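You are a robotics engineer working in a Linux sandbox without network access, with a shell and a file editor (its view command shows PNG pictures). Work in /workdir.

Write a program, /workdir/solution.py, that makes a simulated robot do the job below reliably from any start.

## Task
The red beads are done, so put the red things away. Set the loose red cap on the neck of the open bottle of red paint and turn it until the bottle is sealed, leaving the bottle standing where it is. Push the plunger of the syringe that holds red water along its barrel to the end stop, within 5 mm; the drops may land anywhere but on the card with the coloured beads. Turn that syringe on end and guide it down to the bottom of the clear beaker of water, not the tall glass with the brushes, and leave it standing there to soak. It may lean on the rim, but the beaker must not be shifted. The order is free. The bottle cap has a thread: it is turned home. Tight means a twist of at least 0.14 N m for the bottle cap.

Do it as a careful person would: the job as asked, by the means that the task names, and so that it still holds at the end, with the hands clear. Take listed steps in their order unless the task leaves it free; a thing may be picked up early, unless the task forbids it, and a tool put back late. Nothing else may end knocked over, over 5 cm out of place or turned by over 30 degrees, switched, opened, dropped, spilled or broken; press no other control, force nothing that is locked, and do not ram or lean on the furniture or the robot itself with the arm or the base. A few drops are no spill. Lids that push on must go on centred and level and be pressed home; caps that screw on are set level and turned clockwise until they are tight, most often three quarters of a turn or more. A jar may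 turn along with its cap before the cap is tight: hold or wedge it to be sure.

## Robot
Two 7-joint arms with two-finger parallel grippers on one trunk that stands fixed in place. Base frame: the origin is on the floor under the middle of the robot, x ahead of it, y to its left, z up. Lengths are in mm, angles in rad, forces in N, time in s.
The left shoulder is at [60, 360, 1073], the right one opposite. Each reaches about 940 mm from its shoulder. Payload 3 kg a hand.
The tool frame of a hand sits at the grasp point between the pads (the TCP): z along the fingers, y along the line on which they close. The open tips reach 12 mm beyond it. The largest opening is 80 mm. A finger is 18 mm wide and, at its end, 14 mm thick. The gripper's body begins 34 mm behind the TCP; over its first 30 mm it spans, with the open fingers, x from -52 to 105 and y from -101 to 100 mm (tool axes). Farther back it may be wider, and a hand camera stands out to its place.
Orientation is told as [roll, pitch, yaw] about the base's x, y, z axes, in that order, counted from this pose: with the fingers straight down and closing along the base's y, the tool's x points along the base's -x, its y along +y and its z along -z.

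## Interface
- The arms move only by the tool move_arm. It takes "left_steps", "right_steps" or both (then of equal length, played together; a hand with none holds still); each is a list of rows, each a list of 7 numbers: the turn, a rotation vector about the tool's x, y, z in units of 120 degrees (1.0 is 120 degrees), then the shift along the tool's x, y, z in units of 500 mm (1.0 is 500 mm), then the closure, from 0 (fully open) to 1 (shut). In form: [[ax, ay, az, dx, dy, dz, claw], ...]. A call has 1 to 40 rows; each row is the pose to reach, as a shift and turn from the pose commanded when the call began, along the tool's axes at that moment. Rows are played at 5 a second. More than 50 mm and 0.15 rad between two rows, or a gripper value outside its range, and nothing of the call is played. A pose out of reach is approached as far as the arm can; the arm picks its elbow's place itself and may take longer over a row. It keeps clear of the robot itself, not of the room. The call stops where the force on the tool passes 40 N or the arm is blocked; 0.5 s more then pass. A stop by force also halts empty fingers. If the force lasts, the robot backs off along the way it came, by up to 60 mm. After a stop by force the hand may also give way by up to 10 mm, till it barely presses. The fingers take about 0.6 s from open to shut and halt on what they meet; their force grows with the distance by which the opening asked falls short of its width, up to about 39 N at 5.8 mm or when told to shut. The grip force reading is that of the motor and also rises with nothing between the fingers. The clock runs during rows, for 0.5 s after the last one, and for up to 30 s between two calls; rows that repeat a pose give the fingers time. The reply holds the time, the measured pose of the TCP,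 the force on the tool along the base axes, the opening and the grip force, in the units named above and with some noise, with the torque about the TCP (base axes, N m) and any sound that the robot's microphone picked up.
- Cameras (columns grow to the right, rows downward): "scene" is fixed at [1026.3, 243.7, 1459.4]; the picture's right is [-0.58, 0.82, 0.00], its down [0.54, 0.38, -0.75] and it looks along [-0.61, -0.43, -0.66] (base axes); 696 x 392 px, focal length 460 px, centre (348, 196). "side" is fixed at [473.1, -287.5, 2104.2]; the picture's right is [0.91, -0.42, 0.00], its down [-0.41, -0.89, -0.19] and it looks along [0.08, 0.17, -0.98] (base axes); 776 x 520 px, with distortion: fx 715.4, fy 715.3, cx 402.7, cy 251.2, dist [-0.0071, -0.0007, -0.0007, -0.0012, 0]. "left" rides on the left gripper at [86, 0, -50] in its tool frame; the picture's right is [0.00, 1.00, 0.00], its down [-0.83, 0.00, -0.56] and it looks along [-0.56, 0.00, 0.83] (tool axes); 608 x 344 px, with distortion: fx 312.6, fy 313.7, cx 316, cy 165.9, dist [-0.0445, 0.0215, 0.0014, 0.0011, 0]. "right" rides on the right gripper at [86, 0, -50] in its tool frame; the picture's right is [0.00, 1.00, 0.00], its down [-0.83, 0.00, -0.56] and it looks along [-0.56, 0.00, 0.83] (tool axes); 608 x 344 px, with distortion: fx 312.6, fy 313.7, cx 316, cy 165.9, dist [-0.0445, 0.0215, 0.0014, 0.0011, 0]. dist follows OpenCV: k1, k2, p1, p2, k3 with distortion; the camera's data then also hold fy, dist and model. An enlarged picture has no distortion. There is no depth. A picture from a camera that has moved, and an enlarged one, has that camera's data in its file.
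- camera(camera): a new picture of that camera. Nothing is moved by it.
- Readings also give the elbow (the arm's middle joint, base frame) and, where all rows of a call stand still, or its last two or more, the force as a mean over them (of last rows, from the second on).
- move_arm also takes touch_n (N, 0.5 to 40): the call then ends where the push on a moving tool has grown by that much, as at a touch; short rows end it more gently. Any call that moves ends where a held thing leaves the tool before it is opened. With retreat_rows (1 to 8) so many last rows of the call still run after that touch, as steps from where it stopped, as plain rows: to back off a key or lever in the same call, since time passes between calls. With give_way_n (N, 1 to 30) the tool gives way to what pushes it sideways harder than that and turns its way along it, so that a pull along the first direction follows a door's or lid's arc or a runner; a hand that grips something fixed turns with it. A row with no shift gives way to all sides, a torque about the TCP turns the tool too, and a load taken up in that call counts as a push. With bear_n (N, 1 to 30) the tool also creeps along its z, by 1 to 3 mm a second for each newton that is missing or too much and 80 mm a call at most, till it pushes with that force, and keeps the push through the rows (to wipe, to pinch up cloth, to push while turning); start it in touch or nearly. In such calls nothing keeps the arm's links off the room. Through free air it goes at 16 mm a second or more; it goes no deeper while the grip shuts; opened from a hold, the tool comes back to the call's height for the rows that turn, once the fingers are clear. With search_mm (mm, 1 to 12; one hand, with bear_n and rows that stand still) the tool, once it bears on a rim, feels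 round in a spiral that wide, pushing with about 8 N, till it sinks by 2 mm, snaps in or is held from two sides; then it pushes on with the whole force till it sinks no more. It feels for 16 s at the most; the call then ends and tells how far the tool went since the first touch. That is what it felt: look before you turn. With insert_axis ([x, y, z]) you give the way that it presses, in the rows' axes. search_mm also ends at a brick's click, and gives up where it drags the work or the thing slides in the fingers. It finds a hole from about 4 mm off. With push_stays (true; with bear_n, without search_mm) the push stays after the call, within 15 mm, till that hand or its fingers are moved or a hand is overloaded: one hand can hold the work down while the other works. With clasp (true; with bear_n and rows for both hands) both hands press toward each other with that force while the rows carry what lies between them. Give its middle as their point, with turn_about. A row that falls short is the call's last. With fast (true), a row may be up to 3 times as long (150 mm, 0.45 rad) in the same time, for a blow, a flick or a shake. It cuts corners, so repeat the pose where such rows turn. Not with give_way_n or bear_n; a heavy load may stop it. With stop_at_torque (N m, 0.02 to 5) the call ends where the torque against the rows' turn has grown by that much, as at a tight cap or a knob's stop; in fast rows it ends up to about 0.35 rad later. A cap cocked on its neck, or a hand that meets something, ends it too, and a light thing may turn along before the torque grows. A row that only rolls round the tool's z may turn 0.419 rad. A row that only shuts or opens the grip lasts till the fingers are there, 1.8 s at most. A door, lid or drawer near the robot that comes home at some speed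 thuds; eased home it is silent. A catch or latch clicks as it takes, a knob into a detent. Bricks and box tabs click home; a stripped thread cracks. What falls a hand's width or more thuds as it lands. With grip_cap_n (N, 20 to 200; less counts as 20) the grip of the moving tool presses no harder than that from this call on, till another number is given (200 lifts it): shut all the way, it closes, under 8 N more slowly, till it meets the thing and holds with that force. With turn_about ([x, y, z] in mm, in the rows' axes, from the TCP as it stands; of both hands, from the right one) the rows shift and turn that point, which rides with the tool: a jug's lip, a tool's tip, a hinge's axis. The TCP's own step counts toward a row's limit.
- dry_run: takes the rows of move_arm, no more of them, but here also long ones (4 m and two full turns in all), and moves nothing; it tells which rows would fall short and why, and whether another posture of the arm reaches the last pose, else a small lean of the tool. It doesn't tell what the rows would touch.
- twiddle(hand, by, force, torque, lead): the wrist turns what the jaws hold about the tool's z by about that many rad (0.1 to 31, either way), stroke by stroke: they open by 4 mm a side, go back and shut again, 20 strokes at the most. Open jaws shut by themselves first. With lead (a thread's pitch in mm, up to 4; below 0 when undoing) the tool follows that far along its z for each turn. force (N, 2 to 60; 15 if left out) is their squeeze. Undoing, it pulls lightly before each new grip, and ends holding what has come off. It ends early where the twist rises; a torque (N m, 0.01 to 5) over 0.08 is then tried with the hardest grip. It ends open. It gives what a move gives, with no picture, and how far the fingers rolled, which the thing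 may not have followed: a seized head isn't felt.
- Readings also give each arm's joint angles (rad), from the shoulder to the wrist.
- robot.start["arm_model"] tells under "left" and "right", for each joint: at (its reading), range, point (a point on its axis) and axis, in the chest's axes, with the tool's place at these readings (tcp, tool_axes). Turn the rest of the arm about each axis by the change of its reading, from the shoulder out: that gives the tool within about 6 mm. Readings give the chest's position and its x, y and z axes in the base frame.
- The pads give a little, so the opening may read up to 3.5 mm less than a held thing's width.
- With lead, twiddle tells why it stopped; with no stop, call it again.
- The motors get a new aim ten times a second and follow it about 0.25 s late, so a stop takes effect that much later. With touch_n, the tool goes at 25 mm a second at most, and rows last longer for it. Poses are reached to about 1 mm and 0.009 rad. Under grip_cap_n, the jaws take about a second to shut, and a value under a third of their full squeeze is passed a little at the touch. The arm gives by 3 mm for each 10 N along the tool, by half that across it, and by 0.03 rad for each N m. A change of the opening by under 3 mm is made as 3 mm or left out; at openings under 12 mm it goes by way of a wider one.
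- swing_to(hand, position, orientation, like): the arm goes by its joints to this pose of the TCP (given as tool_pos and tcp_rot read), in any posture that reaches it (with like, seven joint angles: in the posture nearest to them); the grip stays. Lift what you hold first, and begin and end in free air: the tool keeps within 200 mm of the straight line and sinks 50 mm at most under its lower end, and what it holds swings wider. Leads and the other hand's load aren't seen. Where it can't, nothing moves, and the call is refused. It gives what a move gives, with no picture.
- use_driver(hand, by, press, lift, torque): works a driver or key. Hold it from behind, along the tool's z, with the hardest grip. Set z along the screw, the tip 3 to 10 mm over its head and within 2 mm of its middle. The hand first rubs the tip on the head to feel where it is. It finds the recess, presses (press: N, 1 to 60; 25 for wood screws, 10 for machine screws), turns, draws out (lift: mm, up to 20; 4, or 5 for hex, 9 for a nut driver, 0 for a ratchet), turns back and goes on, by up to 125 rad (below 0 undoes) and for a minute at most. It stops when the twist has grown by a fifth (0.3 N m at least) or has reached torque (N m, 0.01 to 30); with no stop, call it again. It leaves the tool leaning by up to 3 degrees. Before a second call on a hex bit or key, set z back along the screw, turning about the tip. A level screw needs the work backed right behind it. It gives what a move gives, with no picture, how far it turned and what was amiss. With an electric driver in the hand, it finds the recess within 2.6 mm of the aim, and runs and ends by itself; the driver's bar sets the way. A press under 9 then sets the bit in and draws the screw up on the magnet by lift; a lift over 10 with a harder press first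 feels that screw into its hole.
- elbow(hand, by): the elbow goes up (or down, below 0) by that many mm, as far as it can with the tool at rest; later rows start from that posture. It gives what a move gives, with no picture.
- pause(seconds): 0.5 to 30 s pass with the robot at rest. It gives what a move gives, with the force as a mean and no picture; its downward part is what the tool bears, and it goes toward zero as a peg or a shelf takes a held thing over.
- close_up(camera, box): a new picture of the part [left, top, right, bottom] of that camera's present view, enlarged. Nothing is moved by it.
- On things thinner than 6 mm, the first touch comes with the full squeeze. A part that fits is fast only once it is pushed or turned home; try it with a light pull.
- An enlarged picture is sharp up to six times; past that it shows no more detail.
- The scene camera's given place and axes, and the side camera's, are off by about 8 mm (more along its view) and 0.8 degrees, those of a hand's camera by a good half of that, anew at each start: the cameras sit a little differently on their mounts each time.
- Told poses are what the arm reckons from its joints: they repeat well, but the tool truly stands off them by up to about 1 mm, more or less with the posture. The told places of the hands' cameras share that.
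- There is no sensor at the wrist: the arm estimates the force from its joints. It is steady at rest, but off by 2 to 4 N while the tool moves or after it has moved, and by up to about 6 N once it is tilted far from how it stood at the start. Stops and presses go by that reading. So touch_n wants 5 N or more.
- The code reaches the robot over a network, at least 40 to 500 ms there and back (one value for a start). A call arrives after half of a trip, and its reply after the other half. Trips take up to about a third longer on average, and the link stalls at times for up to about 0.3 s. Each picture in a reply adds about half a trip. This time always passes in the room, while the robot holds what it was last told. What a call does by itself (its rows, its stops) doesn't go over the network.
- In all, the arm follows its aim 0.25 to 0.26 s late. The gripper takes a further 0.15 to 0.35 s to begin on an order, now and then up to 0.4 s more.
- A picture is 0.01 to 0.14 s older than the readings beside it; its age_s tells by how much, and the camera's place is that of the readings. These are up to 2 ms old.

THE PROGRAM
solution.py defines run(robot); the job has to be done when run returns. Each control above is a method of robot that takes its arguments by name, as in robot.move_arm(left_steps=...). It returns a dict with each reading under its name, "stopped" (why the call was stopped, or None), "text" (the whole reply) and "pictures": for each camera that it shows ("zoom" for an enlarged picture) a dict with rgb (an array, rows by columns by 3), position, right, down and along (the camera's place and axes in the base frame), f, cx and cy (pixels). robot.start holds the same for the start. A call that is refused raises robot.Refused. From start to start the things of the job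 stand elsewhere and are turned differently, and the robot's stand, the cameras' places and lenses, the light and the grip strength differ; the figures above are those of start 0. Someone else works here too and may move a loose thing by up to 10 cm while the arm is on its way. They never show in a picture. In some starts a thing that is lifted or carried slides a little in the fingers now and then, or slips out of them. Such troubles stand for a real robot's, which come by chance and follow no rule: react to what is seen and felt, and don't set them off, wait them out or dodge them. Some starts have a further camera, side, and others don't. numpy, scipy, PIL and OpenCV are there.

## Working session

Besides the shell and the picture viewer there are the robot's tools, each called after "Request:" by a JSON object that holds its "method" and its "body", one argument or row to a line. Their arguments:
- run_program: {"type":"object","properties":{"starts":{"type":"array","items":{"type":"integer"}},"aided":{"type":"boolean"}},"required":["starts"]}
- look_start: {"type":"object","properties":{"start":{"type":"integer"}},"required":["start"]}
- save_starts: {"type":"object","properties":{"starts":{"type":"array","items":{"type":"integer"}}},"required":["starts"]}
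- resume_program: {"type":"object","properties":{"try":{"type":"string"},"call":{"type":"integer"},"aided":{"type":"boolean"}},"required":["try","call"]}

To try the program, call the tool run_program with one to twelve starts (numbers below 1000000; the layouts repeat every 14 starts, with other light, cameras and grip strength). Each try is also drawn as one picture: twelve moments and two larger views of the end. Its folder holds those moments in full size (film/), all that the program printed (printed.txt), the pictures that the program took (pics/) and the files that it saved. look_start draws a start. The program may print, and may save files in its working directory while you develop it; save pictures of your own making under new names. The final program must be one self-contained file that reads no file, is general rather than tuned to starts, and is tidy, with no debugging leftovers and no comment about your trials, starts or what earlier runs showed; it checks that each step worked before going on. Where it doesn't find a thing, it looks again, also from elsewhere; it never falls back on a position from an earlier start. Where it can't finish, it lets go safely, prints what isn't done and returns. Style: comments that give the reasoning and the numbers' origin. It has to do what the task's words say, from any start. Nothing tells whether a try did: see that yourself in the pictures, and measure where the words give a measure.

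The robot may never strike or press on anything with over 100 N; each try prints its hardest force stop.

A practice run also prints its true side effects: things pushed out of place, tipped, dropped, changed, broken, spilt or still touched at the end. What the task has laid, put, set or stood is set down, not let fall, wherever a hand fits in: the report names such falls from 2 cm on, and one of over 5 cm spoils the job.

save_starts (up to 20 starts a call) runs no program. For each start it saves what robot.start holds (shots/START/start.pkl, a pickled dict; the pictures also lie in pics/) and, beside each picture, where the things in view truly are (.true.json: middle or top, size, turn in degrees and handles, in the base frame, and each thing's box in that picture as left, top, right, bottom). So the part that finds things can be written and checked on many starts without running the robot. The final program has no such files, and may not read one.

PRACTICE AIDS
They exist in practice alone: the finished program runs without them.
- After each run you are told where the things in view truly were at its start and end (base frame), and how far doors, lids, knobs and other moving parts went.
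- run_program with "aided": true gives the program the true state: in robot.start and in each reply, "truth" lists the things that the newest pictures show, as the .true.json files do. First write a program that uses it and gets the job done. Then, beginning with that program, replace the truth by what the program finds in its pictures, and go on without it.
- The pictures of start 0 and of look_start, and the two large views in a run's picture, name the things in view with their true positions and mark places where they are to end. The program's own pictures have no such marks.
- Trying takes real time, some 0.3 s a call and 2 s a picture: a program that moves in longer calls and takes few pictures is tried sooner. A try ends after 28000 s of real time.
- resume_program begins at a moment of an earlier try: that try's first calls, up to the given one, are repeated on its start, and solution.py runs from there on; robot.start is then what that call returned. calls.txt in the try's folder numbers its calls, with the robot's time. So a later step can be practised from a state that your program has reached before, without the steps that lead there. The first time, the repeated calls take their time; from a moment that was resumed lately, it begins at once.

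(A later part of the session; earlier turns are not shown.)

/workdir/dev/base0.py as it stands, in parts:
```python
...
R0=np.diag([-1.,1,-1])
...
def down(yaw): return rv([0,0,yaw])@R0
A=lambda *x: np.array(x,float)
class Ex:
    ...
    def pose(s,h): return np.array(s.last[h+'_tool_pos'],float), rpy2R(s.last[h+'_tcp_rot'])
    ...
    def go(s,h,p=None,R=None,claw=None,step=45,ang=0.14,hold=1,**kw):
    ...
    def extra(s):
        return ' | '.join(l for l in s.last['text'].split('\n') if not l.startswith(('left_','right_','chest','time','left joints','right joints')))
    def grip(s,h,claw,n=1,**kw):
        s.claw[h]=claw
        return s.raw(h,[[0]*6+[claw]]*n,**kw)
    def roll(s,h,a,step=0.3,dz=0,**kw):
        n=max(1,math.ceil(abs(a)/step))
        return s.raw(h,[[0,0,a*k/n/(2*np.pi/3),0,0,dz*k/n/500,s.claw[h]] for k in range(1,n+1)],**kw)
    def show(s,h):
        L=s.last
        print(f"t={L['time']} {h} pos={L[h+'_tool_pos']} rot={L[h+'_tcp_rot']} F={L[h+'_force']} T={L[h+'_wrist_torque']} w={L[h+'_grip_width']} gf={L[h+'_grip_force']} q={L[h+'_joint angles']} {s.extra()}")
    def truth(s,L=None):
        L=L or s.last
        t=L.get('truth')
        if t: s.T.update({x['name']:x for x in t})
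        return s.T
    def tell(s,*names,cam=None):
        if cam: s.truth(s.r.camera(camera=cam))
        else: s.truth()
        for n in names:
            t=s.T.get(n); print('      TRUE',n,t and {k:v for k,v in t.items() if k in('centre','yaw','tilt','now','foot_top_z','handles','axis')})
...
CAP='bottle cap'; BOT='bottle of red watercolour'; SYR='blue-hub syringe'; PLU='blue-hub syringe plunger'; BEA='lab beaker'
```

Request:
{"method": "resume_program", "body": {
  "try": "runs/004_start0",
  "call": 56,
  "aided": true
}}

```text
start 0: the program ran to its end; ended at 249 s after 160 calls; force stops 0; side effects: none; picture: runs/005_start0/film.png
truly, at the start (base frame, mm): bottle of red watercolour middle [626.0, -417.0, 815.0], turned 133.0 degrees; blue-hub syringe plunger middle [750.0, -44.0, 767.0], slid to 30.6 (shut 0.0, open 53.0); blue-hub syringe middle [750.0, -106.0, 765.0], turned 0.0 degrees; lab beaker middle [688.0, 85.0, 807.0], turned 160.0 degrees; bottle cap middle [670.0, -200.0, 768.0], turned -90.0 degrees
truly, at the end (base frame, mm): bottle of red watercolour middle [631.0, -422.0, 815.0], turned -111.0 degrees; blue-hub syringe plunger middle [750.0, -44.0, 767.0], slid to 30.6 (shut 0.0, open 53.0); blue-hub syringe middle [750.0, -106.0, 765.0], turned 0.0 degrees; lab beaker middle [688.0, 85.0, 807.0], turned 160.0 degrees; bottle cap middle [631.0, -422.0, 866.0], turned -54.0 degrees; needle guard middle [872.0, -469.0, 763.0], turned -20.0 degrees; green-hub syringe plunger middle [867.0, -326.0, 766.0], slid to -0.0 (shut 0.0, open 53.0); green-hub syringe middle [869.0, -294.0, 765.0], turned 176.0 degrees; yellow-hub syringe plunger middle [908.0, -356.0, 767.0], slid to 25.5 (shut 0.0, open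 53.0); yellow-hub syringe middle [905.0, -299.0, 765.0], turned -177.0 degrees; sponge middle [930.0, -510.0, 776.0]; needle guard middle [903.0, -260.0, 765.0], turned -177.0 degrees; blank scalloped card middle [1002.0, -296.0, 761.0], turned 70.0 degrees
truly, parts that move: blue-hub syringe plunger slides from 0 (shut) to 53 (open) mm: 30.6 at the start, 30.6 to 30.6 on the way, 30.6 at the end; green-hub syringe plunger slides from 0 (shut) to 53 (open) mm: -0 at the start, -0 to -0 on the way, -0 at the end; yellow-hub syringe plunger slides from 0 (shut) to 53 (open) mm: 25.5 at the start, 25.5 to 25.5 on the way, 25.5 at the end
 
[0.18, 0.15, 0.15] [1.0, -3.2, 20.6] [629.0, -421.3, 875.2] 0.0 
[-0.04, -0.07, -0.07] [-2.1, -2.5, 18.9] [629.0, -420.0, 875.2] 0.004 
[0.06, 0.01, 0.0] [-3.9, 0.2, 21.3] [629.7, -418.3, 875.2] -0.003 
[0.13, 0.05, -0.18] [-2.1, 3.2, 21.5] [630.6, -418.9, 875.2] 0.003 
MEAN {'bear_n': 20, 'push_stays': True} [0.108 0.065 0.037] [0.078 0.081 0.105]
      TRUE bottle cap {'centre': [630.0, -419.0, 866.0], 'yaw': 14.0, 'tilt': 0, 'foot_top_z': [858.0, 874.0]}
      TRUE bottle of red watercolour {'centre': [630.0, -419.0, 815.0], 'yaw': -43.0, 'tilt': 0, 'foot_top_z': [760.0, 870.0]}
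t=202.7 right pos=[630.9, -418.8, 875.2] rot=[0.003, -0.002, -0.597] F=[-4.8, 3.3, 30.3] T=[-0.06, 0.25, -0.08] w=26.5 gf=38.9 q=[0.328, 0.401, -0.431, 2.128, 0.274, 0.661, 0.305] 
[0.17, 0.12, 0.11] [0.1, 4.8, 28.2] [632.0, -419.5, 875.2] 0.006 
[0.18, 0.09, 0.08] [3.9, 3.0, 30.1] [631.5, -420.7, 875.4] -0.006 
[0.17, 0.1, 0.08] [6.8, 0.3, 30.8] [630.7, -421.5, 875.0] 0.0 
[-0.01, -0.07, -0.07] [3.8, -3.5, 29.7] [629.3, -421.7, 875.0] -0.003 
[0.1, 0.03, 0.02] [0.2, -4.2, 31.0] [628.1, -420.6, 874.6] 0.001 
[0.0, -0.04, -0.03] [-4.2, -2.9, 31.1] [628.5, -419.6, 874.9] 0.003 
[0.14, 0.09, 0.08] [-6.5, -2.4, 30.0] [628.6, -418.8, 874.7] -0.005 
[0.04, -0.01, -0.01] [-7.4, 1.9, 29.3] [630.2, -418.4, 874.6] 0.004 
[0.1, 0.04, 0.04] [-5.3, 4.3, 30.8] [631.4, -418.2, 874.7] 0.001 
[0.13, 0.09, 0.08] [-0.9, 4.8, 28.8] [631.6, -420.1, 874.6] 0.0 
[0.17, 0.12, 0.11] [5.9, 3.7, 28.7] [631.9, -421.0, 874.6] -0.002 
[-0.09, -0.11, -0.11] [7.3, -1.0, 28.7] [630.2, -421.9, 874.5] 0.002 
MEAN {'bear_n': 30, 'push_stays': True} [0.092 0.038 0.032] [0.084 0.075 0.069]
      TRUE bottle cap {'centre': [630.0, -422.0, 866.0], 'yaw': -54.0, 'tilt': 1, 'foot_top_z': [858.0, 874.0]}
      TRUE bottle of red watercolour {'centre': [631.0, -422.0, 815.0], 'yaw': -111.0, 'tilt': 1, 'foot_top_z': [760.0, 871.0]}
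t=247.0 right pos=[624.2, -421.2, 858.1] rot=[-0.023, -0.004, -1.798] F=[0.3, -0.4, -0.7] T=[-0.08, -0.11, 0.04] w=48.5 gf=0.1 q=[0.515, 0.478, -0.621, 2.124, 0.436, 0.689, 1.395] 
t=248.2 right pos=[623.7, -421.0, 918.5] rot=[-0.023, -0.004, -1.798] F=[-0.4, 0.5, -1.4] T=[-0.13, -0.08, 0.14] w=48.5 gf=0.0 q=[0.576, 0.353, -0.7, 2.122, 0.316, 0.796, 1.473] 
      TRUE bottle cap {'centre': [631.0, -422.0, 866.0], 'yaw': -54.0, 'tilt': 0, 'foot_top_z': [858.0, 874.0]}
      TRUE bottle of red watercolour {'centre': [631.0, -422.0, 815.0], 'yaw': -111.0, 'tilt': 0, 'foot_top_z': [760.0, 870.0]}
```

```bash
cd /workdir; d=$(ls -d runs/* | tail -1); echo $d; cat $d/printed.txt | cut -c1-320; tail -3 runs/004_start0/calls.txt
```

```text
runs/005_start0
      TRUE bottle cap {'centre': [630.0, -420.0, 866.0], 'yaw': 152.0, 'tilt': 0, 'foot_top_z': [858.0, 874.0]}
      TRUE bottle of red watercolour {'centre': [630.0, -420.0, 815.0], 'yaw': 92.0, 'tilt': 0, 'foot_top_z': [760.0, 870.0]}
t=61.2 right pos=[630.3, -419.5, 926.2] rot=[0.0, 0.0, -2.079] F=[-0.6, -0.1, -1.8] T=[0.06, -0.03, 0.04] w=47.8 gf=0.1 q=[0.442, 0.312, -0.559, 2.117, 0.236, 0.771, 1.813] 
t=65.2 right pos=[629.9, -419.9, 926.5] rot=[0.0, 0.002, 2.927] F=[-0.7, 0.2, -0.1] T=[0.05, -0.1, -0.07] w=47.8 gf=0.2 q=[-0.232, 0.265, 0.131, 2.124, -0.051, 0.754, -2.997] 
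t=66.3 right pos=[630.0, -420.1, 895.7] rot=[-0.002, 0.004, 2.996] F=[-1.5, 0.4, 0.0] T=[-0.08, -0.09, -0.02] w=47.8 gf=0.1 q=[-0.194, 0.321, 0.089, 2.136, -0.044, 0.684, -3.074] 
t=67.4 right pos=[630.2, -419.9, 895.7] rot=[-0.002, 0.004, 2.996] F=[-1.5, 0.4, 0.1] T=[-0.07, -0.1, -0.02] w=47.8 gf=0.1 q=[-0.194, 0.321, 0.089, 2.135, -0.044, 0.684, -3.072] 
[-0.14, -0.13, -0.13] [0.1, 0.4, -1.8] [630.2, -419.6, 895.7] 0.008 
[-0.16, -0.16, -0.17] [-0.1, -0.2, -0.8] [630.1, -419.9, 895.7] -0.004 
[0.12, 0.11, 0.11] [-0.1, 1.1, -1.3] [629.9, -420.1, 895.6] 0.0 
[0.0, 0.0, 0.01] [-0.1, 0.5, -1.3] [629.9, -420.4, 895.6] 0.001 
[0.01, 0.0, 0.01] [0.2, -0.6, -1.7] [629.7, -419.8, 896.1] -0.001 
[0.05, 0.05, 0.05] [-0.4, 0.2, -0.6] [630.0, -420.0, 896.1] 0.001 
[0.13, 0.12, 0.12] [0.2, 0.6, -1.9] [630.0, -419.9, 896.1] 0.0 
[-0.02, -0.02, -0.03] [-0.7, -0.1, -0.5] [630.2, -419.8, 896.2] -0.002 
[-0.03, -0.03, -0.04] [-0.3, -0.4, -1.0] [630.1, -420.2, 896.2] 0.001 
[0.01, 0.02, 0.01] [-0.6, 0.1, -1.1] [630.3, -420.1, 896.0] 0.005 
[0.1, 0.13, 0.12] [-0.6, 0.2, -1.6] [629.4, -419.6, 896.4] -0.003 
[-0.03, -0.03, -0.03] [-0.7, -0.4, -1.0] [630.0, -420.2, 895.8] 0.001 
MEAN {} [0.003 0.005 0.002] [0.087 0.087 0.088]
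t=110.9 right pos=[630.4, -420.1, 875.5] rot=[-0.002, 0.007, 1.801] F=[-1.5, -0.3, -0.5] T=[0.15, -0.26, -0.15] w=47.8 gf=0.2 q=[-0.037, 0.36, -0.066, 2.14, 0.03, 0.641, -1.925] 
t=112.7 right pos=[630.4, -420.1, 875.4] rot=[-0.002, 0.007, 1.801] F=[-1.2, -0.4, -0.7] T=[0.15, -0.25, -0.15] w=26.5 gf=39.1 q=[-0.037, 0.36, -0.066, 2.14, 0.03, 0.641, -1.925] 
t=114.1 right pos=[630.9, -420.1, 875.5] rot=[0.0, 0.007, 1.801] F=[-4.5, -0.1, 9.8] T=[0.16, -0.04, -0.16] w=26.5 gf=39.2 q=[-0.038, 0.363, -0.066, 2.135, 0.03, 0.644, -1.925] 
[0.09, 0.08, 0.08] [-0.6, -1.1, 10.6] [630.8, -420.8, 875.4] 0.0 
[0.05, 0.04, 0.05] [0.5, -2.5, 10.1] [630.2, -420.9, 875.4] -0.005 
[0.1, 0.08, 0.07] [-1.2, -1.8, 9.8] [629.4, -419.9, 875.1] 0.005 
[-0.05, -0.07, -0.08] [-0.2, -0.2, 9.9] [630.8, -418.9, 875.5] -0.002 
[0.08, 0.06, 0.06] [0.8, 1.7, 9.1] [630.3, -419.7, 875.3] 0.002 
[-0.04, -0.06, -0.06] [0.8, -0.5, 9.9] [629.8, -420.6, 875.2] -0.001 
[0.03, 0.02, 0.01] [-0.1, -2.0, 9.3] [629.5, -420.2, 875.2] 0.001 
[0.13, 0.07, 0.08] [-2.4, 1.6, 9.8] [630.1, -419.1, 875.3] 0.002 
[0.08, 0.06, 0.06] [0.7, 1.1, 10.4] [629.9, -419.8, 875.2] -0.001 
[0.03, 0.02, 0.02] [1.3, 1.3, 9.1] [629.8, -420.0, 875.2] -0.002 
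[0.0, 0.0, -0.01] [0.2, -1.0, 9.0] [629.9, -420.0, 875.2] -0.002 
[0.18, 0.16, 0.16] [-0.5, 1.3, 9.0] [630.4, -420.5, 875.3] -0.001 
MEAN {'bear_n': 10, 'push_stays': True} [0.057 0.038 0.037] [0.065 0.06  0.063]
      TRUE bottle cap {'centre': [630.0, -421.0, 866.0], 'yaw': 83.0, 'tilt': 0, 'foot_top_z': [858.0, 874.0]}
      TRUE bottle of red watercolour {'centre': [630.0, -421.0, 815.0], 'yaw': 23.0, 'tilt': 0, 'foot_top_z': [760.0, 870.0]}
t=158.5 right pos=[630.4, -420.6, 875.3] rot=[0.0, -0.002, 0.599] F=[-3.2, 2.7, 20.8] T=[-0.23, 0.05, 0.14] w=26.5 gf=39.1 q=[0.136, 0.374, -0.243, 2.133, 0.15, 0.649, -0.808] 
[0.09, 0.04, 0.01] [-2.4, -0.9, 21.0] [630.9, -420.0, 875.2] 0.001 
[0.16, 0.12, 0.11] [1.1, -1.4, 19.3] [630.8, -420.3, 875.2] 0.001 
[0.15, 0.11, 0.1] [1.2, -1.9, 19.8] [630.0, -420.8, 875.2] -0.002 
[0.04, -0.01, -0.02] [-2.3, -2.2, 19.1] [629.5, -420.3, 875.1] 0.001 
[0.11, 0.07, 0.06] [-3.0, -2.0, 20.8] [629.5, -418.8, 875.3] -0.001 
[0.27, 0.24, 0.24] [-1.1, 2.7, 18.9] [630.3, -418.7, 875.0] 0.004 
[0.02, -0.02, -0.03] [2.5, 2.2, 19.6] [630.9, -419.8, 875.1] -0.003 
[0.13, 0.09, 0.07] [1.5, 0.1, 18.9] [630.2, -421.4, 875.1] -0.004 
[0.18, 0.15, 0.15] [1.0, -3.2, 20.6] [629.0, -421.3, 875.2] 0.0 
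[-0.04, -0.07, -0.07] [-2.1, -2.5, 18.9] [629.0, -420.0, 875.2] 0.004 
[0.06, 0.01, 0.0] [-3.9, 0.2, 21.3] [629.7, -418.3, 875.2] -0.003 
[0.13, 0.05, -0.18] [-2.1, 3.2, 21.5] [630.6, -418.9, 875.2] 0.003 
MEAN {'bear_n': 20, 'push_stays': True} [0.108 0.065 0.037] [0.078 0.081 0.105]
      TRUE bottle cap {'centre': [630.0, -419.0, 866.0], 'yaw': 14.0, 'tilt': 0, 'foot_top_z': [858.0, 874.0]}
      TRUE bottle of red watercolour {'centre': [630.0, -419.0, 815.0], 'yaw': -43.0, 'tilt': 0, 'foot_top_z': [760.0, 870.0]}
t=202.7 right pos=[630.9, -418.8, 875.2] rot=[0.003, -0.002, -0.597] F=[-4.8, 3.3, 30.3] T=[-0.06, 0.25, -0.08] w=26.5 gf=38.9 q=[0.328, 0.401, -0.431, 2.128, 0.274, 0.661, 0.305] 
[0.17, 0.12, 0.11] [0.1, 4.8, 28.2] [632.0, -419.5, 875.2] 0.006 
[0.18, 0.09, 0.08] [3.9, 3.0, 30.1] [631.5, -420.7, 875.4] -0.006 
[0.17, 0.1, 0.08] [6.8, 0.3, 30.8] [630.7, -421.5, 875.0] 0.0 
[-0.01, -0.07, -0.07] [3.8, -3.5, 29.7] [629.3, -421.7, 875.0] -0.003 
[0.1, 0.03, 0.02] [0.2, -4.2, 31.0] [628.1, -420.6, 874.6] 0.001 
[0.0, -0.04, -0.03] [-4.2, -2.9, 31.1] [628.5, -419.6, 874.9] 0.003 
[0.14, 0.09, 0.08] [-6.5, -2.4, 30.0] [628.6, -418.8, 874.7] -0.005 
[0.04, -0.01, -0.01] [-7.4, 1.9, 29.3] [630.2, -418.4, 874.6] 0.004 
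[0.1, 0.04, 0.04] [-5.3, 4.3, 30.8] [631.4, -418.2, 874.7] 0.001 
[0.13, 0.09, 0.08] [-0.9, 4.8, 28.8] [631.6, -420.1, 874.6] 0.0 
[0.17, 0.12, 0.11] [5.9, 3.7, 28.7] [631.9, -421.0, 874.6] -0.002 
[-0.09, -0.11, -0.11] [7.3, -1.0, 28.7] [630.2, -421.9, 874.5] 0.002 
MEAN {'bear_n': 30, 'push_stays': True} [0.092 0.038 0.032] [0.084 0.075 0.069]
      TRUE bottle cap {'centre': [630.0, -422.0, 866.0], 'yaw': -54.0, 'tilt': 1, 'foot_top_z': [858.0, 874.0]}
      TRUE bottle of red watercolour {'centre': [631.0, -422.0, 815.0], 'yaw': -111.0, 'tilt': 1, 'foot_top_z': [760.0, 871.0]}
t=247.0 right pos=[624.2, -421.2, 858.1] rot=[-0.023, -0.004, -1.798] F=[0.3, -0.4, -0.7] T=[-0.08, -0.11, 0.04] w=48.5 gf=0.1 q=[0.515, 0.478, -0.621, 2.124, 0.436, 0.689, 1.395] 
t=248.2 right pos=[623.7, -421.0, 918.5] rot=[-0.023, -0.004, -1.798] F=[-0.4, 0.5, -1.4] T=[-0.13, -0.08, 0.14] w=48.5 gf=0.0 q=[0.576, 0.353, -0.7, 2.122, 0.316, 0.796, 1.473] 
      TRUE bottle cap {'centre': [631.0, -422.0, 866.0], 'yaw': -54.0, 'tilt': 0, 'foot_top_z': [858.0, 874.0]}
      TRUE bottle of red watercolour {'centre': [631.0, -422.0, 815.0], 'yaw': -111.0, 'tilt': 0, 'foot_top_z': [760.0, 870.0]}
54 58.4 s move_arm
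55 59.7 s move_arm
56 59.8 s camera
```

```bash
cd /workdir; cat > dev/e4.py <<'E'
def run(robot):
    e=Ex(robot); T=e.T
    cap=A(*T[CAP]['centre']); bot=A(*T[BOT]['centre'])
    e.go('left',[480,300,1100],R0)
    h='right'
    e.go(h,cap+[0,0,200],down(2.05),claw=0.4)
    e.go(h,cap+[0,0,30],down(2.05))
    e.go(h,cap+[0,0,8],down(2.05),step=10)
    e.grip(h,1)
    e.go(h,cap+[0,0,180]); 
    e.go(h,[bot[0],bot[1],930],down(3.2)); R=down(3.2)
    e.go(h,[bot[0],bot[1],895],R); e.go(h,[bot[0],bot[1],895],R); e.tell(CAP,BOT,cam=h)
    e.go(h,[bot[0],bot[1],875],R,step=2,touch_n=8); e.tell(CAP,BOT)
    e.grip(h,1,n=5,bear_n=10); e.tell(CAP,BOT,cam=h)
    e.roll(h,3.2,step=0.2,bear_n=10); e.tell(CAP,BOT); e.tell(CAP,BOT,cam=h)
    # lift the bottle by its cap
    e.go(h,[bot[0],bot[1],1060],down(0)); e.tell(CAP,BOT,cam=h)
    # left hand from the side, camera down
    z=A(0.5,-0.866,0); x=A(0,0,-1); Rl=np.column_stack([x,np.cross(z,x),z])
    b=A(*e.T[BOT]['centre'])+[0,0,-25]
    e.go('left',b-150*z,Rl,claw=0)
    e.go('left',b-40*z,Rl); e.go('left',b,Rl,step=15); e.grip('left',1); e.tell(CAP,BOT,cam=h)
    e.last=robot.pause(seconds=1); e.show('left')
E
cat dev/base0.py dev/e4.py > solution.py
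```

```text
(no output)
```

Request:
{"method": "run_program", "body": {
  "starts": [1],
  "aided": true
}}

```text
start 1: the program ran to its end; ended at 44 s after 23 calls; force stops 0; side effects: red bottle was pushed out of place; red bottle is still touched; red bottle/cap is still touched; picture: runs/006_start1/film.png
truly, at the start (base frame, mm): bottle of red watercolour middle [556.0, -128.0, 815.0], turned -175.0 degrees; blue-hub syringe plunger middle [700.0, -94.0, 767.0], slid to 30.6 (shut 0.0, open 53.0); blue-hub syringe middle [700.0, -156.0, 765.0], turned 0.0 degrees; lab beaker middle [615.0, 105.0, 807.0], turned 70.0 degrees; bottle cap middle [620.0, -250.0, 768.0], turned -90.0 degrees; green-hub syringe plunger middle [817.0, -376.0, 766.0], slid to -0.0 (shut 0.0, open 53.0); green-hub syringe middle [819.0, -344.0, 765.0], turned 176.0 degrees
truly, at the end (base frame, mm): bottle of red watercolour middle [555.0, -128.0, 996.0], turned 176.0 degrees; blue-hub syringe plunger middle [700.0, -94.0, 767.0], slid to 30.6 (shut 0.0, open 53.0); blue-hub syringe middle [700.0, -156.0, 765.0], turned 0.0 degrees; lab beaker middle [615.0, 105.0, 807.0], turned 70.0 degrees; bottle cap middle [555.0, -128.0, 1047.0], turned 153.0 degrees; needle guard middle [853.0, -310.0, 765.0], turned -177.0 degrees; green-hub syringe middle [819.0, -344.0, 765.0], turned 176.0 degrees; green-hub syringe plunger middle [817.0, -376.0, 766.0], slid to -0.0 (shut 0.0, open 53.0); yellow-hub syringe middle [855.0, -349.0, 765.0], turned -177.0 degrees
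truly, parts that move: blue-hub syringe plunger slides from 0 (shut) to 53 (open) mm: 30.6 at the start, 30.6 to 30.6 on the way, 30.6 at the end; green-hub syringe plunger slides from 0 (shut) to 53 (open) mm: -0 at the start, -0 to -0 on the way, -0 at the end; yellow-hub syringe plunger slides from 0 (shut) to 53 (open) mm: 25.5 at the start, 25.5 to 25.5 on the way, 25.5 at the end
311, 0.255, 2.227, -0.134, 0.618, -2.67] 
      TRUE bottle cap {'centre': [556.0, -128.0, 869.0], 'yaw': -24.0, 'tilt': 0, 'foot_top_z': [860.0, 877.0]}
      TRUE bottle of red watercolour {'centre': [556.0, -128.0, 815.0], 'yaw': -175.0, 'tilt': 0, 'foot_top_z': [760.0, 870.0]}
t=28.3 right pos=[557.4, -127.7, 874.8] rot=[0.002, 0.0, -0.002] F=[-0.3, -1.9, 8.1] T=[0.01, 0.07, 0.06] w=26.5 gf=43.8 q=[0.632, 0.311, -0.192, 2.227, 0.103, 0.611, 0.367] 
      TRUE bottle cap {'centre': [557.0, -128.0, 867.0], 'yaw': 153.0, 'tilt': 0, 'foot_top_z': [859.0, 875.0]}
      TRUE bottle of red watercolour {'centre': [557.0, -128.0, 815.0], 'yaw': 177.0, 'tilt': 0, 'foot_top_z': [760.0, 870.0]}
      TRUE bottle cap {'centre': [557.0, -128.0, 867.0], 'yaw': 153.0, 'tilt': 0, 'foot_top_z': [858.0, 875.0]}
      TRUE bottle of red watercolour {'centre': [557.0, -128.0, 815.0], 'yaw': 177.0, 'tilt': 0, 'foot_top_z': [760.0, 870.0]}
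t=30.8 right pos=[554.5, -127.9, 1056.1] rot=[0.0, 0.002, -0.003] F=[-0.4, 1.2, -0.4] T=[-0.16, 0.01, 0.01] w=26.5 gf=44.3 q=[0.635, 0.012, -0.197, 2.093, 0.003, 1.038, 0.44] 
   !! short by 4.2 
      TRUE bottle cap {'centre': [555.0, -128.0, 1048.0], 'yaw': 153.0, 'tilt': 0, 'foot_top_z': [1039.0, 1056.0]}
      TRUE bottle of red watercolour {'centre': [555.0, -128.0, 996.0], 'yaw': 176.0, 'tilt': 0, 'foot_top_z': [941.0, 1051.0]}
t=36.2 left pos=[480.0, 2.0, 970.7] rot=[-2.283, -1.571, 1.238] F=[0.3, -0.5, -0.6] T=[-0.16, 0.11, -0.25] w=79.9 gf=0.1 q=[-0.037, 0.166, 0.583, 2.583, 2.588, 1.164, -3.004] 
t=37.9 left pos=[535.0, -93.0, 971.0] rot=[-2.257, -1.569, 1.21] F=[-0.3, 1.1, -1.2] T=[-0.09, 0.16, -0.56] w=79.9 gf=0.0 q=[0.094, 0.417, 0.581, 2.232, 2.653, 0.979, -3.094] 
t=39.5 left pos=[555.2, -128.3, 970.4] rot=[-2.302, -1.569, 1.255] F=[-0.1, 0.0, -0.5] T=[0.05, 0.11, -0.48] w=79.9 gf=0.1 q=[0.155, 0.51, 0.567, 2.087, 2.667, 0.911, -3.119] 
t=41.6 left pos=[554.9, -128.1, 971.0] rot=[2.435, -1.571, 2.801] F=[0.1, 0.2, -0.8] T=[-0.08, 0.06, -0.38] w=39.4 gf=43.5 q=[0.157, 0.506, 0.567, 2.087, 2.667, 0.909, -3.119] 
      TRUE bottle cap {'centre': [555.0, -128.0, 1047.0], 'yaw': 153.0, 'tilt': 0, 'foot_top_z': [1039.0, 1055.0]}
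      TRUE bottle of red watercolour {'centre': [555.0, -128.0, 996.0], 'yaw': 176.0, 'tilt': 0, 'foot_top_z': [941.0, 1051.0]}
t=43.9 left pos=[554.9, -128.2, 971.0] rot=[2.419, -1.571, 2.819] F=[-0.1, 0.1, -0.8] T=[-0.09, 0.06, -0.36] w=39.4 gf=43.8 q=[0.157, 0.508, 0.567, 2.087, 2.667, 0.909, -3.119]
```

```bash
cd /workdir; d=$(ls -d runs/* | tail -1); echo $d; cat $d/printed.txt | cut -c1-350; tail -1 $d/calls.txt
```

```text
runs/006_start1
t=1.9 left pos=[479.3, 299.9, 1100.1] rot=[0.0, 0.0, 0.0] F=[1.3, -1.4, 0.2] T=[-0.1, 0.32, -0.07] w=79.9 gf=0.0 q=[0.206, -0.4, -0.059, 2.41, -0.024, 1.131, 0.162] 
t=6.0 right pos=[620.3, -250.3, 968.3] rot=[-0.004, -0.002, 2.049] F=[0.0, -0.2, 0.3] T=[-0.07, 0.03, 0.0] w=47.9 gf=0.2 q=[0.119, 0.188, 0.075, 2.108, -0.016, 0.843, -1.845] 
t=7.8 right pos=[619.4, -250.2, 797.5] rot=[0.003, 0.002, 2.049] F=[-0.4, -0.4, 0.1] T=[0.02, 0.04, 0.16] w=47.9 gf=0.1 q=[0.126, 0.525, 0.065, 2.129, -0.072, 0.492, -1.803] 
t=9.4 right pos=[619.7, -250.1, 776.2] rot=[0.002, 0.002, 2.047] F=[0.4, -1.0, 0.3] T=[0.15, 0.13, 0.04] w=47.9 gf=0.0 q=[0.127, 0.576, 0.061, 2.115, -0.08, 0.454, -1.798] 
t=11.3 right pos=[620.0, -250.5, 776.2] rot=[0.002, 0.002, 2.047] F=[0.6, -0.5, -0.3] T=[0.04, 0.15, 0.04] w=26.5 gf=44.3 q=[0.126, 0.578, 0.061, 2.114, -0.08, 0.454, -1.798] 
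t=13.1 right pos=[619.5, -250.4, 948.8] rot=[0.002, 0.002, 2.047] F=[0.9, -0.8, 0.0] T=[0.03, 0.05, -0.04] w=26.5 gf=43.9 q=[0.084, 0.22, 0.113, 2.121, -0.037, 0.805, -1.829] 
t=15.9 right pos=[556.1, -127.7, 929.7] rot=[0.0, -0.002, -3.081] F=[1.1, -1.6, 0.9] T=[0.11, 0.04, 0.03] w=26.5 gf=43.3 q=[0.113, 0.204, 0.326, 2.215, -0.096, 0.737, -2.697] 
t=17.2 right pos=[555.2, -128.5, 895.3] rot=[-0.005, 0.005, -3.082] F=[0.6, -0.6, -0.1] T=[0.15, 0.2, 0.05] w=26.5 gf=43.9 q=[0.171, 0.265, 0.264, 2.236, -0.108, 0.646, -2.69] 
t=18.4 right pos=[556.2, -127.7, 895.3] rot=[0.0, -0.002, -3.082] F=[-0.8, -0.9, -0.2] T=[0.12, -0.04, 0.02] w=26.5 gf=43.8 q=[0.173, 0.271, 0.264, 2.225, -0.113, 0.66, -2.684] 
      TRUE bottle cap {'centre': [556.0, -128.0, 887.0], 'yaw': -24.0, 'tilt': 0, 'foot_top_z': [879.0, 895.0]}
      TRUE bottle of red watercolour {'centre': [556.0, -128.0, 815.0], 'yaw': -175.0, 'tilt': 0, 'foot_top_z': [760.0, 870.0]}
t=22.0 right pos=[556.4, -128.2, 876.8] rot=[0.0, -0.002, -3.082] F=[0.4, -0.9, 0.6] T=[0.14, 0.07, 0.19] w=26.5 gf=44.7 q=[0.176, 0.311, 0.257, 2.227, -0.133, 0.621, -2.672] stopped in row 11 (right hand): the force on the tool changed by as much as was asked; the commanded pose now lies on the row's line, as far along as the tool got
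      TRUE bottle cap {'centre': [556.0, -128.0, 869.0], 'yaw': -24.0, 'tilt': 0, 'foot_top_z': [860.0, 877.0]}
      TRUE bottle of red watercolour {'centre': [556.0, -128.0, 815.0], 'yaw': -175.0, 'tilt': 0, 'foot_top_z': [760.0, 870.0]}
t=23.8 right pos=[556.4, -128.1, 876.8] rot=[0.0, 0.0, -3.082] F=[-1.3, -0.9, 10.5] T=[0.07, 0.13, 0.17] w=26.5 gf=44.1 q=[0.176, 0.311, 0.255, 2.227, -0.134, 0.618, -2.67] 
      TRUE bottle cap {'centre': [556.0, -128.0, 869.0], 'yaw': -24.0, 'tilt': 0, 'foot_top_z': [860.0, 877.0]}
      TRUE bottle of red watercolour {'centre': [556.0, -128.0, 815.0], 'yaw': -175.0, 'tilt': 0, 'foot_top_z': [760.0, 870.0]}
t=28.3 right pos=[557.4, -127.7, 874.8] rot=[0.002, 0.0, -0.002] F=[-0.3, -1.9, 8.1] T=[0.01, 0.07, 0.06] w=26.5 gf=43.8 q=[0.632, 0.311, -0.192, 2.227, 0.103, 0.611, 0.367] 
      TRUE bottle cap {'centre': [557.0, -128.0, 867.0], 'yaw': 153.0, 'tilt': 0, 'foot_top_z': [859.0, 875.0]}
      TRUE bottle of red watercolour {'centre': [557.0, -128.0, 815.0], 'yaw': 177.0, 'tilt': 0, 'foot_top_z': [760.0, 870.0]}
      TRUE bottle cap {'centre': [557.0, -128.0, 867.0], 'yaw': 153.0, 'tilt': 0, 'foot_top_z': [858.0, 875.0]}
      TRUE bottle of red watercolour {'centre': [557.0, -128.0, 815.0], 'yaw': 177.0, 'tilt': 0, 'foot_top_z': [760.0, 870.0]}
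t=30.8 right pos=[554.5, -127.9, 1056.1] rot=[0.0, 0.002, -0.003] F=[-0.4, 1.2, -0.4] T=[-0.16, 0.01, 0.01] w=26.5 gf=44.3 q=[0.635, 0.012, -0.197, 2.093, 0.003, 1.038, 0.44] 
   !! short by 4.2 
      TRUE bottle cap {'centre': [555.0, -128.0, 1048.0], 'yaw': 153.0, 'tilt': 0, 'foot_top_z': [1039.0, 1056.0]}
      TRUE bottle of red watercolour {'centre': [555.0, -128.0, 996.0], 'yaw': 176.0, 'tilt': 0, 'foot_top_z': [941.0, 1051.0]}
t=36.2 left pos=[480.0, 2.0, 970.7] rot=[-2.283, -1.571, 1.238] F=[0.3, -0.5, -0.6] T=[-0.16, 0.11, -0.25] w=79.9 gf=0.1 q=[-0.037, 0.166, 0.583, 2.583, 2.588, 1.164, -3.004] 
t=37.9 left pos=[535.0, -93.0, 971.0] rot=[-2.257, -1.569, 1.21] F=[-0.3, 1.1, -1.2] T=[-0.09, 0.16, -0.56] w=79.9 gf=0.0 q=[0.094, 0.417, 0.581, 2.232, 2.653, 0.979, -3.094] 
t=39.5 left pos=[555.2, -128.3, 970.4] rot=[-2.302, -1.569, 1.255] F=[-0.1, 0.0, -0.5] T=[0.05, 0.11, -0.48] w=79.9 gf=0.1 q=[0.155, 0.51, 0.567, 2.087, 2.667, 0.911, -3.119] 
t=41.6 left pos=[554.9, -128.1, 971.0] rot=[2.435, -1.571, 2.801] F=[0.1, 0.2, -0.8] T=[-0.08, 0.06, -0.38] w=39.4 gf=43.5 q=[0.157, 0.506, 0.567, 2.087, 2.667, 0.909, -3.119] 
      TRUE bottle cap {'centre': [555.0, -128.0, 1047.0], 'yaw': 153.0, 'tilt': 0, 'foot_top_z': [1039.0, 1055.0]}
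      TRUE bottle of red watercolour {'centre': [555.0, -128.0, 996.0], 'yaw': 176.0, 'tilt': 0, 'foot_top_z': [941.0, 1051.0]}
t=43.9 left pos=[554.9, -128.2, 971.0] rot=[2.419, -1.571, 2.819] F=[-0.1, 0.1, -0.8] T=[-0.09, 0.06, -0.36] w=39.4 gf=43.8 q=[0.157, 0.508, 0.567, 2.087, 2.667, 0.909, -3.119] 
23 43.9 s pause
```

```bash
cd /workdir; cat > dev/e3.py <<'E'
def run(robot):
    e=Ex(robot); h='right'; e.claw={'left':1,'right':1}
    t0=e.last['left_wrist_torque'][2]; tot=0; step=0.1
    for k in range(60):
        e.last=robot.move_arm(right_steps=[[0,0,step/2.0944,0,0,step*3/6.283/500,1]]); tot+=step
        T=e.truth(); L=e.last; t=L['left_wrist_torque'][2]-t0
        print(f"{np.degrees(tot):.1f} yaw={np.degrees(L['right_tcp_rot'][2]):.1f} TL={t:.2f} TR={L['right_wrist_torque'][2]} FL={L['left_force']} cap={T[CAP]['yaw']} bot={T[BOT]['yaw']} rel={(151-T[CAP]['yaw']+T[BOT]['yaw'])%360} z={T[CAP]['centre'][2]-T[BOT]['centre'][2]}",e.extra())
        if tot>0.95: step=0.025
        if abs(t)>0.7: break
E
cat dev/base0.py dev/e3.py > solution.py
```

```text
(no output)
```

Request:
{"method": "resume_program", "body": {
  "try": "runs/006_start1",
  "call": 23,
  "aided": true
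}}

```text
start 1: the program ran to its end; ended at 93 s after 47 calls; force stops 0; side effects: red bottle was pushed out of place; red bottle is still touched; red bottle/cap is still touched; picture: runs/007_start1/film.png
truly, at the start (base frame, mm): bottle of red watercolour middle [556.0, -128.0, 815.0], turned -175.0 degrees; blue-hub syringe plunger middle [700.0, -94.0, 767.0], slid to 30.6 (shut 0.0, open 53.0); blue-hub syringe middle [700.0, -156.0, 765.0], turned 0.0 degrees; lab beaker middle [615.0, 105.0, 807.0], turned 70.0 degrees; bottle cap middle [620.0, -250.0, 768.0], turned -90.0 degrees; green-hub syringe plunger middle [817.0, -376.0, 766.0], slid to -0.0 (shut 0.0, open 53.0); green-hub syringe middle [819.0, -344.0, 765.0], turned 176.0 degrees
truly, at the end (base frame, mm): bottle of red watercolour middle [555.0, -129.0, 996.0], turned 165.0 degrees; blue-hub syringe plunger middle [700.0, -94.0, 767.0], slid to 30.6 (shut 0.0, open 53.0); blue-hub syringe middle [700.0, -156.0, 765.0], turned 0.0 degrees; lab beaker middle [615.0, 105.0, 807.0], turned 70.0 degrees; bottle cap middle [555.0, -128.0, 1047.0], turned 45.0 degrees; needle guard middle [853.0, -310.0, 765.0], turned -177.0 degrees; green-hub syringe middle [819.0, -344.0, 765.0], turned 176.0 degrees; green-hub syringe plunger middle [817.0, -376.0, 766.0], slid to -0.0 (shut 0.0, open 53.0); yellow-hub syringe middle [855.0, -349.0, 765.0], turned -177.0 degrees
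truly, parts that move: blue-hub syringe plunger slides from 0 (shut) to 53 (open) mm: 30.6 at the start, 30.6 to 30.6 on the way, 30.6 at the end; green-hub syringe plunger slides from 0 (shut) to 53 (open) mm: -0 at the start, -0 to -0 on the way, -0 at the end; yellow-hub syringe plunger slides from 0 (shut) to 53 (open) mm: 25.5 at the start, 25.5 to 25.5 on the way, 25.5 at the end
-0.15 TR=0.09 FL=[-0.7, -0.1, 0.9] cap=81.0 bot=176.0 rel=246.0 z=51.0 
73.1 yaw=-72.8 TL=-0.09 TR=0.19 FL=[-0.9, -0.4, 1.0] cap=80.0 bot=176.0 rel=247.0 z=51.0 
74.5 yaw=-74.1 TL=-0.05 TR=0.22 FL=[-0.6, -0.1, 0.9] cap=79.0 bot=176.0 rel=248.0 z=51.0 
75.9 yaw=-75.7 TL=-0.01 TR=0.21 FL=[-0.5, 0.1, 1.4] cap=77.0 bot=176.0 rel=250.0 z=51.0 
77.3 yaw=-77.0 TL=-0.08 TR=0.21 FL=[-0.3, 0.3, 1.3] cap=76.0 bot=176.0 rel=251.0 z=51.0 
78.8 yaw=-78.3 TL=-0.12 TR=0.21 FL=[-0.1, -0.2, 1.1] cap=75.0 bot=176.0 rel=252.0 z=51.0 
80.2 yaw=-79.5 TL=-0.14 TR=0.2 FL=[-0.6, -0.1, 0.9] cap=73.0 bot=176.0 rel=254.0 z=51.0 
81.6 yaw=-81.2 TL=-0.02 TR=0.15 FL=[-0.6, -0.1, 0.5] cap=72.0 bot=176.0 rel=255.0 z=51.0 
83.1 yaw=-82.4 TL=-0.12 TR=0.17 FL=[-0.5, -0.6, 0.6] cap=70.0 bot=176.0 rel=257.0 z=51.0 
84.5 yaw=-84.2 TL=-0.14 TR=0.23 FL=[-0.2, -0.1, 0.3] cap=69.0 bot=176.0 rel=258.0 z=51.0 
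85.9 yaw=-85.3 TL=-0.32 TR=0.22 FL=[-0.6, -0.6, 0.5] cap=68.0 bot=176.0 rel=259.0 z=51.0 
87.4 yaw=-86.9 TL=-0.37 TR=0.2 FL=[0.0, -0.2, -0.1] cap=66.0 bot=176.0 rel=261.0 z=51.0 
88.8 yaw=-88.0 TL=-0.33 TR=0.21 FL=[-0.2, -0.3, 0.1] cap=65.0 bot=176.0 rel=262.0 z=51.0 
90.2 yaw=-89.6 TL=-0.39 TR=0.2 FL=[-0.5, -0.4, 0.1] cap=63.0 bot=176.0 rel=264.0 z=51.0 
91.7 yaw=-90.9 TL=-0.42 TR=0.23 FL=[-0.1, 0.0, 0.2] cap=62.0 bot=176.0 rel=265.0 z=51.0 
93.1 yaw=-92.4 TL=-0.27 TR=0.27 FL=[-0.3, -0.2, 0.0] cap=61.0 bot=176.0 rel=266.0 z=51.0 
94.5 yaw=-93.9 TL=-0.22 TR=0.26 FL=[-0.1, 0.1, 0.5] cap=59.0 bot=176.0 rel=268.0 z=51.0 
96.0 yaw=-95.1 TL=-0.26 TR=0.26 FL=[-0.5, -0.9, -0.8] cap=58.0 bot=176.0 rel=269.0 z=51.0 
97.4 yaw=-96.3 TL=-0.42 TR=0.39 FL=[0.3, -1.0, 0.4] cap=57.0 bot=176.0 rel=270.0 z=51.0 
98.8 yaw=-97.7 TL=-0.50 TR=0.51 FL=[0.2, -1.0, 0.6] cap=55.0 bot=174.0 rel=270.0 z=51.0 
100.3 yaw=-99.0 TL=-0.53 TR=0.52 FL=[0.6, -0.5, 0.7] cap=54.0 bot=173.0 rel=270.0 z=51.0 
101.7 yaw=-100.8 TL=-0.47 TR=0.51 FL=[0.8, -1.1, 0.6] cap=52.0 bot=171.0 rel=270.0 z=51.0 
103.1 yaw=-102.3 TL=-0.36 TR=0.38 FL=[0.3, -0.7, 0.5] cap=51.0 bot=170.0 rel=270.0 z=51.0 
104.6 yaw=-103.9 TL=-0.40 TR=0.33 FL=[0.6, -1.2, 0.6] cap=49.0 bot=168.0 rel=270.0 z=51.0 
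106.0 yaw=-105.3 TL=-0.33 TR=0.37 FL=[0.1, -0.1, 1.0] cap=48.0 bot=167.0 rel=270.0 z=51.0 
107.4 yaw=-106.2 TL=-0.45 TR=0.5 FL=[0.3, -0.4, 0.3] cap=47.0 bot=166.0 rel=270.0 z=51.0 
108.9 yaw=-107.5 TL=-0.69 TR=0.64 FL=[-0.2, 0.3, 1.3] cap=46.0 bot=165.0 rel=270.0 z=51.0 
110.3 yaw=-108.7 TL=-0.74 TR=0.71 FL=[0.6, -0.2, 0.5] cap=45.0 bot=165.0 rel=271.0 z=51.0
```

```bash
cd /workdir; d=$(ls -d runs/* | tail -1); echo $d; cat $d/printed.txt | cut -c1-250; tail -1 $d/calls.txt
```

```text
runs/007_start1
5.7 yaw=-5.6 TL=-0.01 TR=0.05 FL=[0.1, 0.2, -0.8] cap=147.0 bot=176.0 rel=180.0 z=51.0 
11.5 yaw=-11.4 TL=-0.12 TR=0.09 FL=[-0.4, 0.0, -0.8] cap=141.0 bot=176.0 rel=186.0 z=51.0 
17.2 yaw=-17.1 TL=-0.10 TR=-0.05 FL=[-0.6, 0.0, 0.2] cap=136.0 bot=176.0 rel=191.0 z=51.0 
22.9 yaw=-22.8 TL=0.02 TR=0.05 FL=[-0.1, 0.2, 0.3] cap=130.0 bot=176.0 rel=197.0 z=51.0 
28.6 yaw=-28.6 TL=0.01 TR=0.05 FL=[-0.1, 0.3, 0.4] cap=124.0 bot=176.0 rel=203.0 z=51.0 
34.4 yaw=-34.0 TL=-0.09 TR=0.05 FL=[0.8, 0.6, 0.4] cap=119.0 bot=176.0 rel=208.0 z=51.0 
40.1 yaw=-39.8 TL=-0.16 TR=-0.06 FL=[-0.3, -0.1, 0.2] cap=113.0 bot=176.0 rel=214.0 z=51.0 
45.8 yaw=-45.6 TL=-0.01 TR=0.06 FL=[-0.3, -0.1, 0.3] cap=107.0 bot=176.0 rel=220.0 z=51.0 
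51.6 yaw=-51.4 TL=-0.17 TR=0.02 FL=[0.6, 0.1, 0.0] cap=101.0 bot=176.0 rel=226.0 z=51.0 
57.3 yaw=-57.0 TL=-0.07 TR=0.03 FL=[0.3, 0.3, 1.0] cap=96.0 bot=176.0 rel=231.0 z=51.0 
58.7 yaw=-58.6 TL=-0.03 TR=0.04 FL=[0.6, 0.7, 1.2] cap=94.0 bot=176.0 rel=233.0 z=51.0 
60.2 yaw=-60.1 TL=0.15 TR=-0.05 FL=[-0.4, -0.2, 1.1] cap=93.0 bot=176.0 rel=234.0 z=51.0 
61.6 yaw=-61.4 TL=0.12 TR=0.03 FL=[-0.6, -0.4, 1.5] cap=91.0 bot=176.0 rel=236.0 z=51.0 
63.0 yaw=-62.9 TL=0.03 TR=0.05 FL=[0.2, -0.2, 1.4] cap=90.0 bot=176.0 rel=237.0 z=51.0 
64.5 yaw=-64.1 TL=0.01 TR=0.13 FL=[0.5, 0.0, 1.8] cap=89.0 bot=176.0 rel=238.0 z=51.0 
65.9 yaw=-65.8 TL=0.00 TR=0.15 FL=[0.0, -0.9, 1.3] cap=87.0 bot=176.0 rel=240.0 z=51.0 
67.3 yaw=-67.0 TL=0.08 TR=0.13 FL=[0.4, -0.3, 1.5] cap=86.0 bot=176.0 rel=241.0 z=51.0 
68.8 yaw=-68.4 TL=0.13 TR=0.12 FL=[0.1, -0.4, 1.3] cap=84.0 bot=176.0 rel=243.0 z=51.0 
70.2 yaw=-70.0 TL=-0.08 TR=0.18 FL=[0.3, -0.2, 1.2] cap=83.0 bot=176.0 rel=244.0 z=51.0 
71.6 yaw=-71.4 TL=-0.15 TR=0.09 FL=[-0.7, -0.1, 0.9] cap=81.0 bot=176.0 rel=246.0 z=51.0 
73.1 yaw=-72.8 TL=-0.09 TR=0.19 FL=[-0.9, -0.4, 1.0] cap=80.0 bot=176.0 rel=247.0 z=51.0 
74.5 yaw=-74.1 TL=-0.05 TR=0.22 FL=[-0.6, -0.1, 0.9] cap=79.0 bot=176.0 rel=248.0 z=51.0 
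75.9 yaw=-75.7 TL=-0.01 TR=0.21 FL=[-0.5, 0.1, 1.4] cap=77.0 bot=176.0 rel=250.0 z=51.0 
77.3 yaw=-77.0 TL=-0.08 TR=0.21 FL=[-0.3, 0.3, 1.3] cap=76.0 bot=176.0 rel=251.0 z=51.0 
78.8 yaw=-78.3 TL=-0.12 TR=0.21 FL=[-0.1, -0.2, 1.1] cap=75.0 bot=176.0 rel=252.0 z=51.0 
80.2 yaw=-79.5 TL=-0.14 TR=0.2 FL=[-0.6, -0.1, 0.9] cap=73.0 bot=176.0 rel=254.0 z=51.0 
81.6 yaw=-81.2 TL=-0.02 TR=0.15 FL=[-0.6, -0.1, 0.5] cap=72.0 bot=176.0 rel=255.0 z=51.0 
83.1 yaw=-82.4 TL=-0.12 TR=0.17 FL=[-0.5, -0.6, 0.6] cap=70.0 bot=176.0 rel=257.0 z=51.0 
84.5 yaw=-84.2 TL=-0.14 TR=0.23 FL=[-0.2, -0.1, 0.3] cap=69.0 bot=176.0 rel=258.0 z=51.0 
85.9 yaw=-85.3 TL=-0.32 TR=0.22 FL=[-0.6, -0.6, 0.5] cap=68.0 bot=176.0 rel=259.0 z=51.0 
87.4 yaw=-86.9 TL=-0.37 TR=0.2 FL=[0.0, -0.2, -0.1] cap=66.0 bot=176.0 rel=261.0 z=51.0 
88.8 yaw=-88.0 TL=-0.33 TR=0.21 FL=[-0.2, -0.3, 0.1] cap=65.0 bot=176.0 rel=262.0 z=51.0 
90.2 yaw=-89.6 TL=-0.39 TR=0.2 FL=[-0.5, -0.4, 0.1] cap=63.0 bot=176.0 rel=264.0 z=51.0 
91.7 yaw=-90.9 TL=-0.42 TR=0.23 FL=[-0.1, 0.0, 0.2] cap=62.0 bot=176.0 rel=265.0 z=51.0 
93.1 yaw=-92.4 TL=-0.27 TR=0.27 FL=[-0.3, -0.2, 0.0] cap=61.0 bot=176.0 rel=266.0 z=51.0 
94.5 yaw=-93.9 TL=-0.22 TR=0.26 FL=[-0.1, 0.1, 0.5] cap=59.0 bot=176.0 rel=268.0 z=51.0 
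96.0 yaw=-95.1 TL=-0.26 TR=0.26 FL=[-0.5, -0.9, -0.8] cap=58.0 bot=176.0 rel=269.0 z=51.0 
97.4 yaw=-96.3 TL=-0.42 TR=0.39 FL=[0.3, -1.0, 0.4] cap=57.0 bot=176.0 rel=270.0 z=51.0 
98.8 yaw=-97.7 TL=-0.50 TR=0.51 FL=[0.2, -1.0, 0.6] cap=55.0 bot=174.0 rel=270.0 z=51.0 
100.3 yaw=-99.0 TL=-0.53 TR=0.52 FL=[0.6, -0.5, 0.7] cap=54.0 bot=173.0 rel=270.0 z=51.0 
101.7 yaw=-100.8 TL=-0.47 TR=0.51 FL=[0.8, -1.1, 0.6] cap=52.0 bot=171.0 rel=270.0 z=51.0 
103.1 yaw=-102.3 TL=-0.36 TR=0.38 FL=[0.3, -0.7, 0.5] cap=51.0 bot=170.0 rel=270.0 z=51.0 
104.6 yaw=-103.9 TL=-0.40 TR=0.33 FL=[0.6, -1.2, 0.6] cap=49.0 bot=168.0 rel=270.0 z=51.0 
106.0 yaw=-105.3 TL=-0.33 TR=0.37 FL=[0.1, -0.1, 1.0] cap=48.0 bot=167.0 rel=270.0 z=51.0 
107.4 yaw=-106.2 TL=-0.45 TR=0.5 FL=[0.3, -0.4, 0.3] cap=47.0 bot=166.0 rel=270.0 z=51.0 
108.9 yaw=-107.5 TL=-0.69 TR=0.64 FL=[-0.2, 0.3, 1.3] cap=46.0 bot=165.0 rel=270.0 z=51.0 
110.3 yaw=-108.7 TL=-0.74 TR=0.71 FL=[0.6, -0.2, 0.5] cap=45.0 bot=165.0 rel=271.0 z=51.0 
70 92.8 s move_arm
```

```bash
cd /workdir; head -16 runs/006_start1/calls.txt | tr '\n' ';'; cat > dev/e3.py <<'E'
def run(robot):
    e=Ex(robot); h='right'; e.claw={'left':0,'right':1}
    def rep(tag):
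        T=e.truth(); L=e.last
        print(f"{tag:8s} t={L['time']} p={L['right_tool_pos']} r={L['right_tcp_rot']} F={L['right_force']} T={L['right_wrist_torque']} bot={T[BOT]['centre'][:2]},{T[BOT]['yaw']},tilt{T[BOT]['tilt']},{T[BOT]['foot_top_z'][1]} rel={(151-T[CAP]['yaw']+T[BOT]['yaw'])%360}",e.extra()[:60])
    def mv(d,a=0,n=1,hold=0,**kw):
        R=e.pose(h)[1]; d=R.T@np.array(d,float)
        rows=[[0,0,a*k/n/2.0944,*(d*k/n/500),e.claw[h]] for k in range(1,n+1)]
        e.last=robot.move_arm(right_steps=rows+[rows[-1]]*hold,**kw)
    e.grip(h,0.5); c=A(*e.truth()[CAP]['centre'])
    e.go(h,[c[0],c[1],875.5],down(2.5),ang=0.14); e.go(h,[c[0],c[1],875.5],down(2.5)); rep('open')
    F0=A(*e.last['right_force'])
    e.grip(h,1); rep('grip'); p0=e.pose(h)[0]
    for k in range(8):
        F=A(*e.last['right_force'])-F0
        dz=-min(3,0.3*(32-F[2]))
        mv([0.1*F[0],0.1*F[1],dz]); rep('press')
    for k in range(14):
        F=A(*e.last['right_force'])-F0
        mv([0.1*F[0],0.1*F[1],-0.3*(32-F[2])],0.15,n=2); rep('turn')
    mv([0,0,9]); rep('ease'); e.grip(h,0.5); rep('open')
E
cat dev/base0.py dev/e3.py > solution.py
```

```text
1 1.9 s move_arm;2 6.0 s move_arm;3 7.8 s move_arm;4 9.4 s move_arm;5 11.3 s move_arm;6 13.1 s move_arm;7 15.9 s move_arm;8 17.2 s move_arm;9 18.4 s move_arm;10 18.7 s camera;11 22.0 s move_arm;12 23.8 s move_arm;13 24.1 s camera;14 28.3 s move_arm;15 28.6 s camera;16 30.8 s move_arm;
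```

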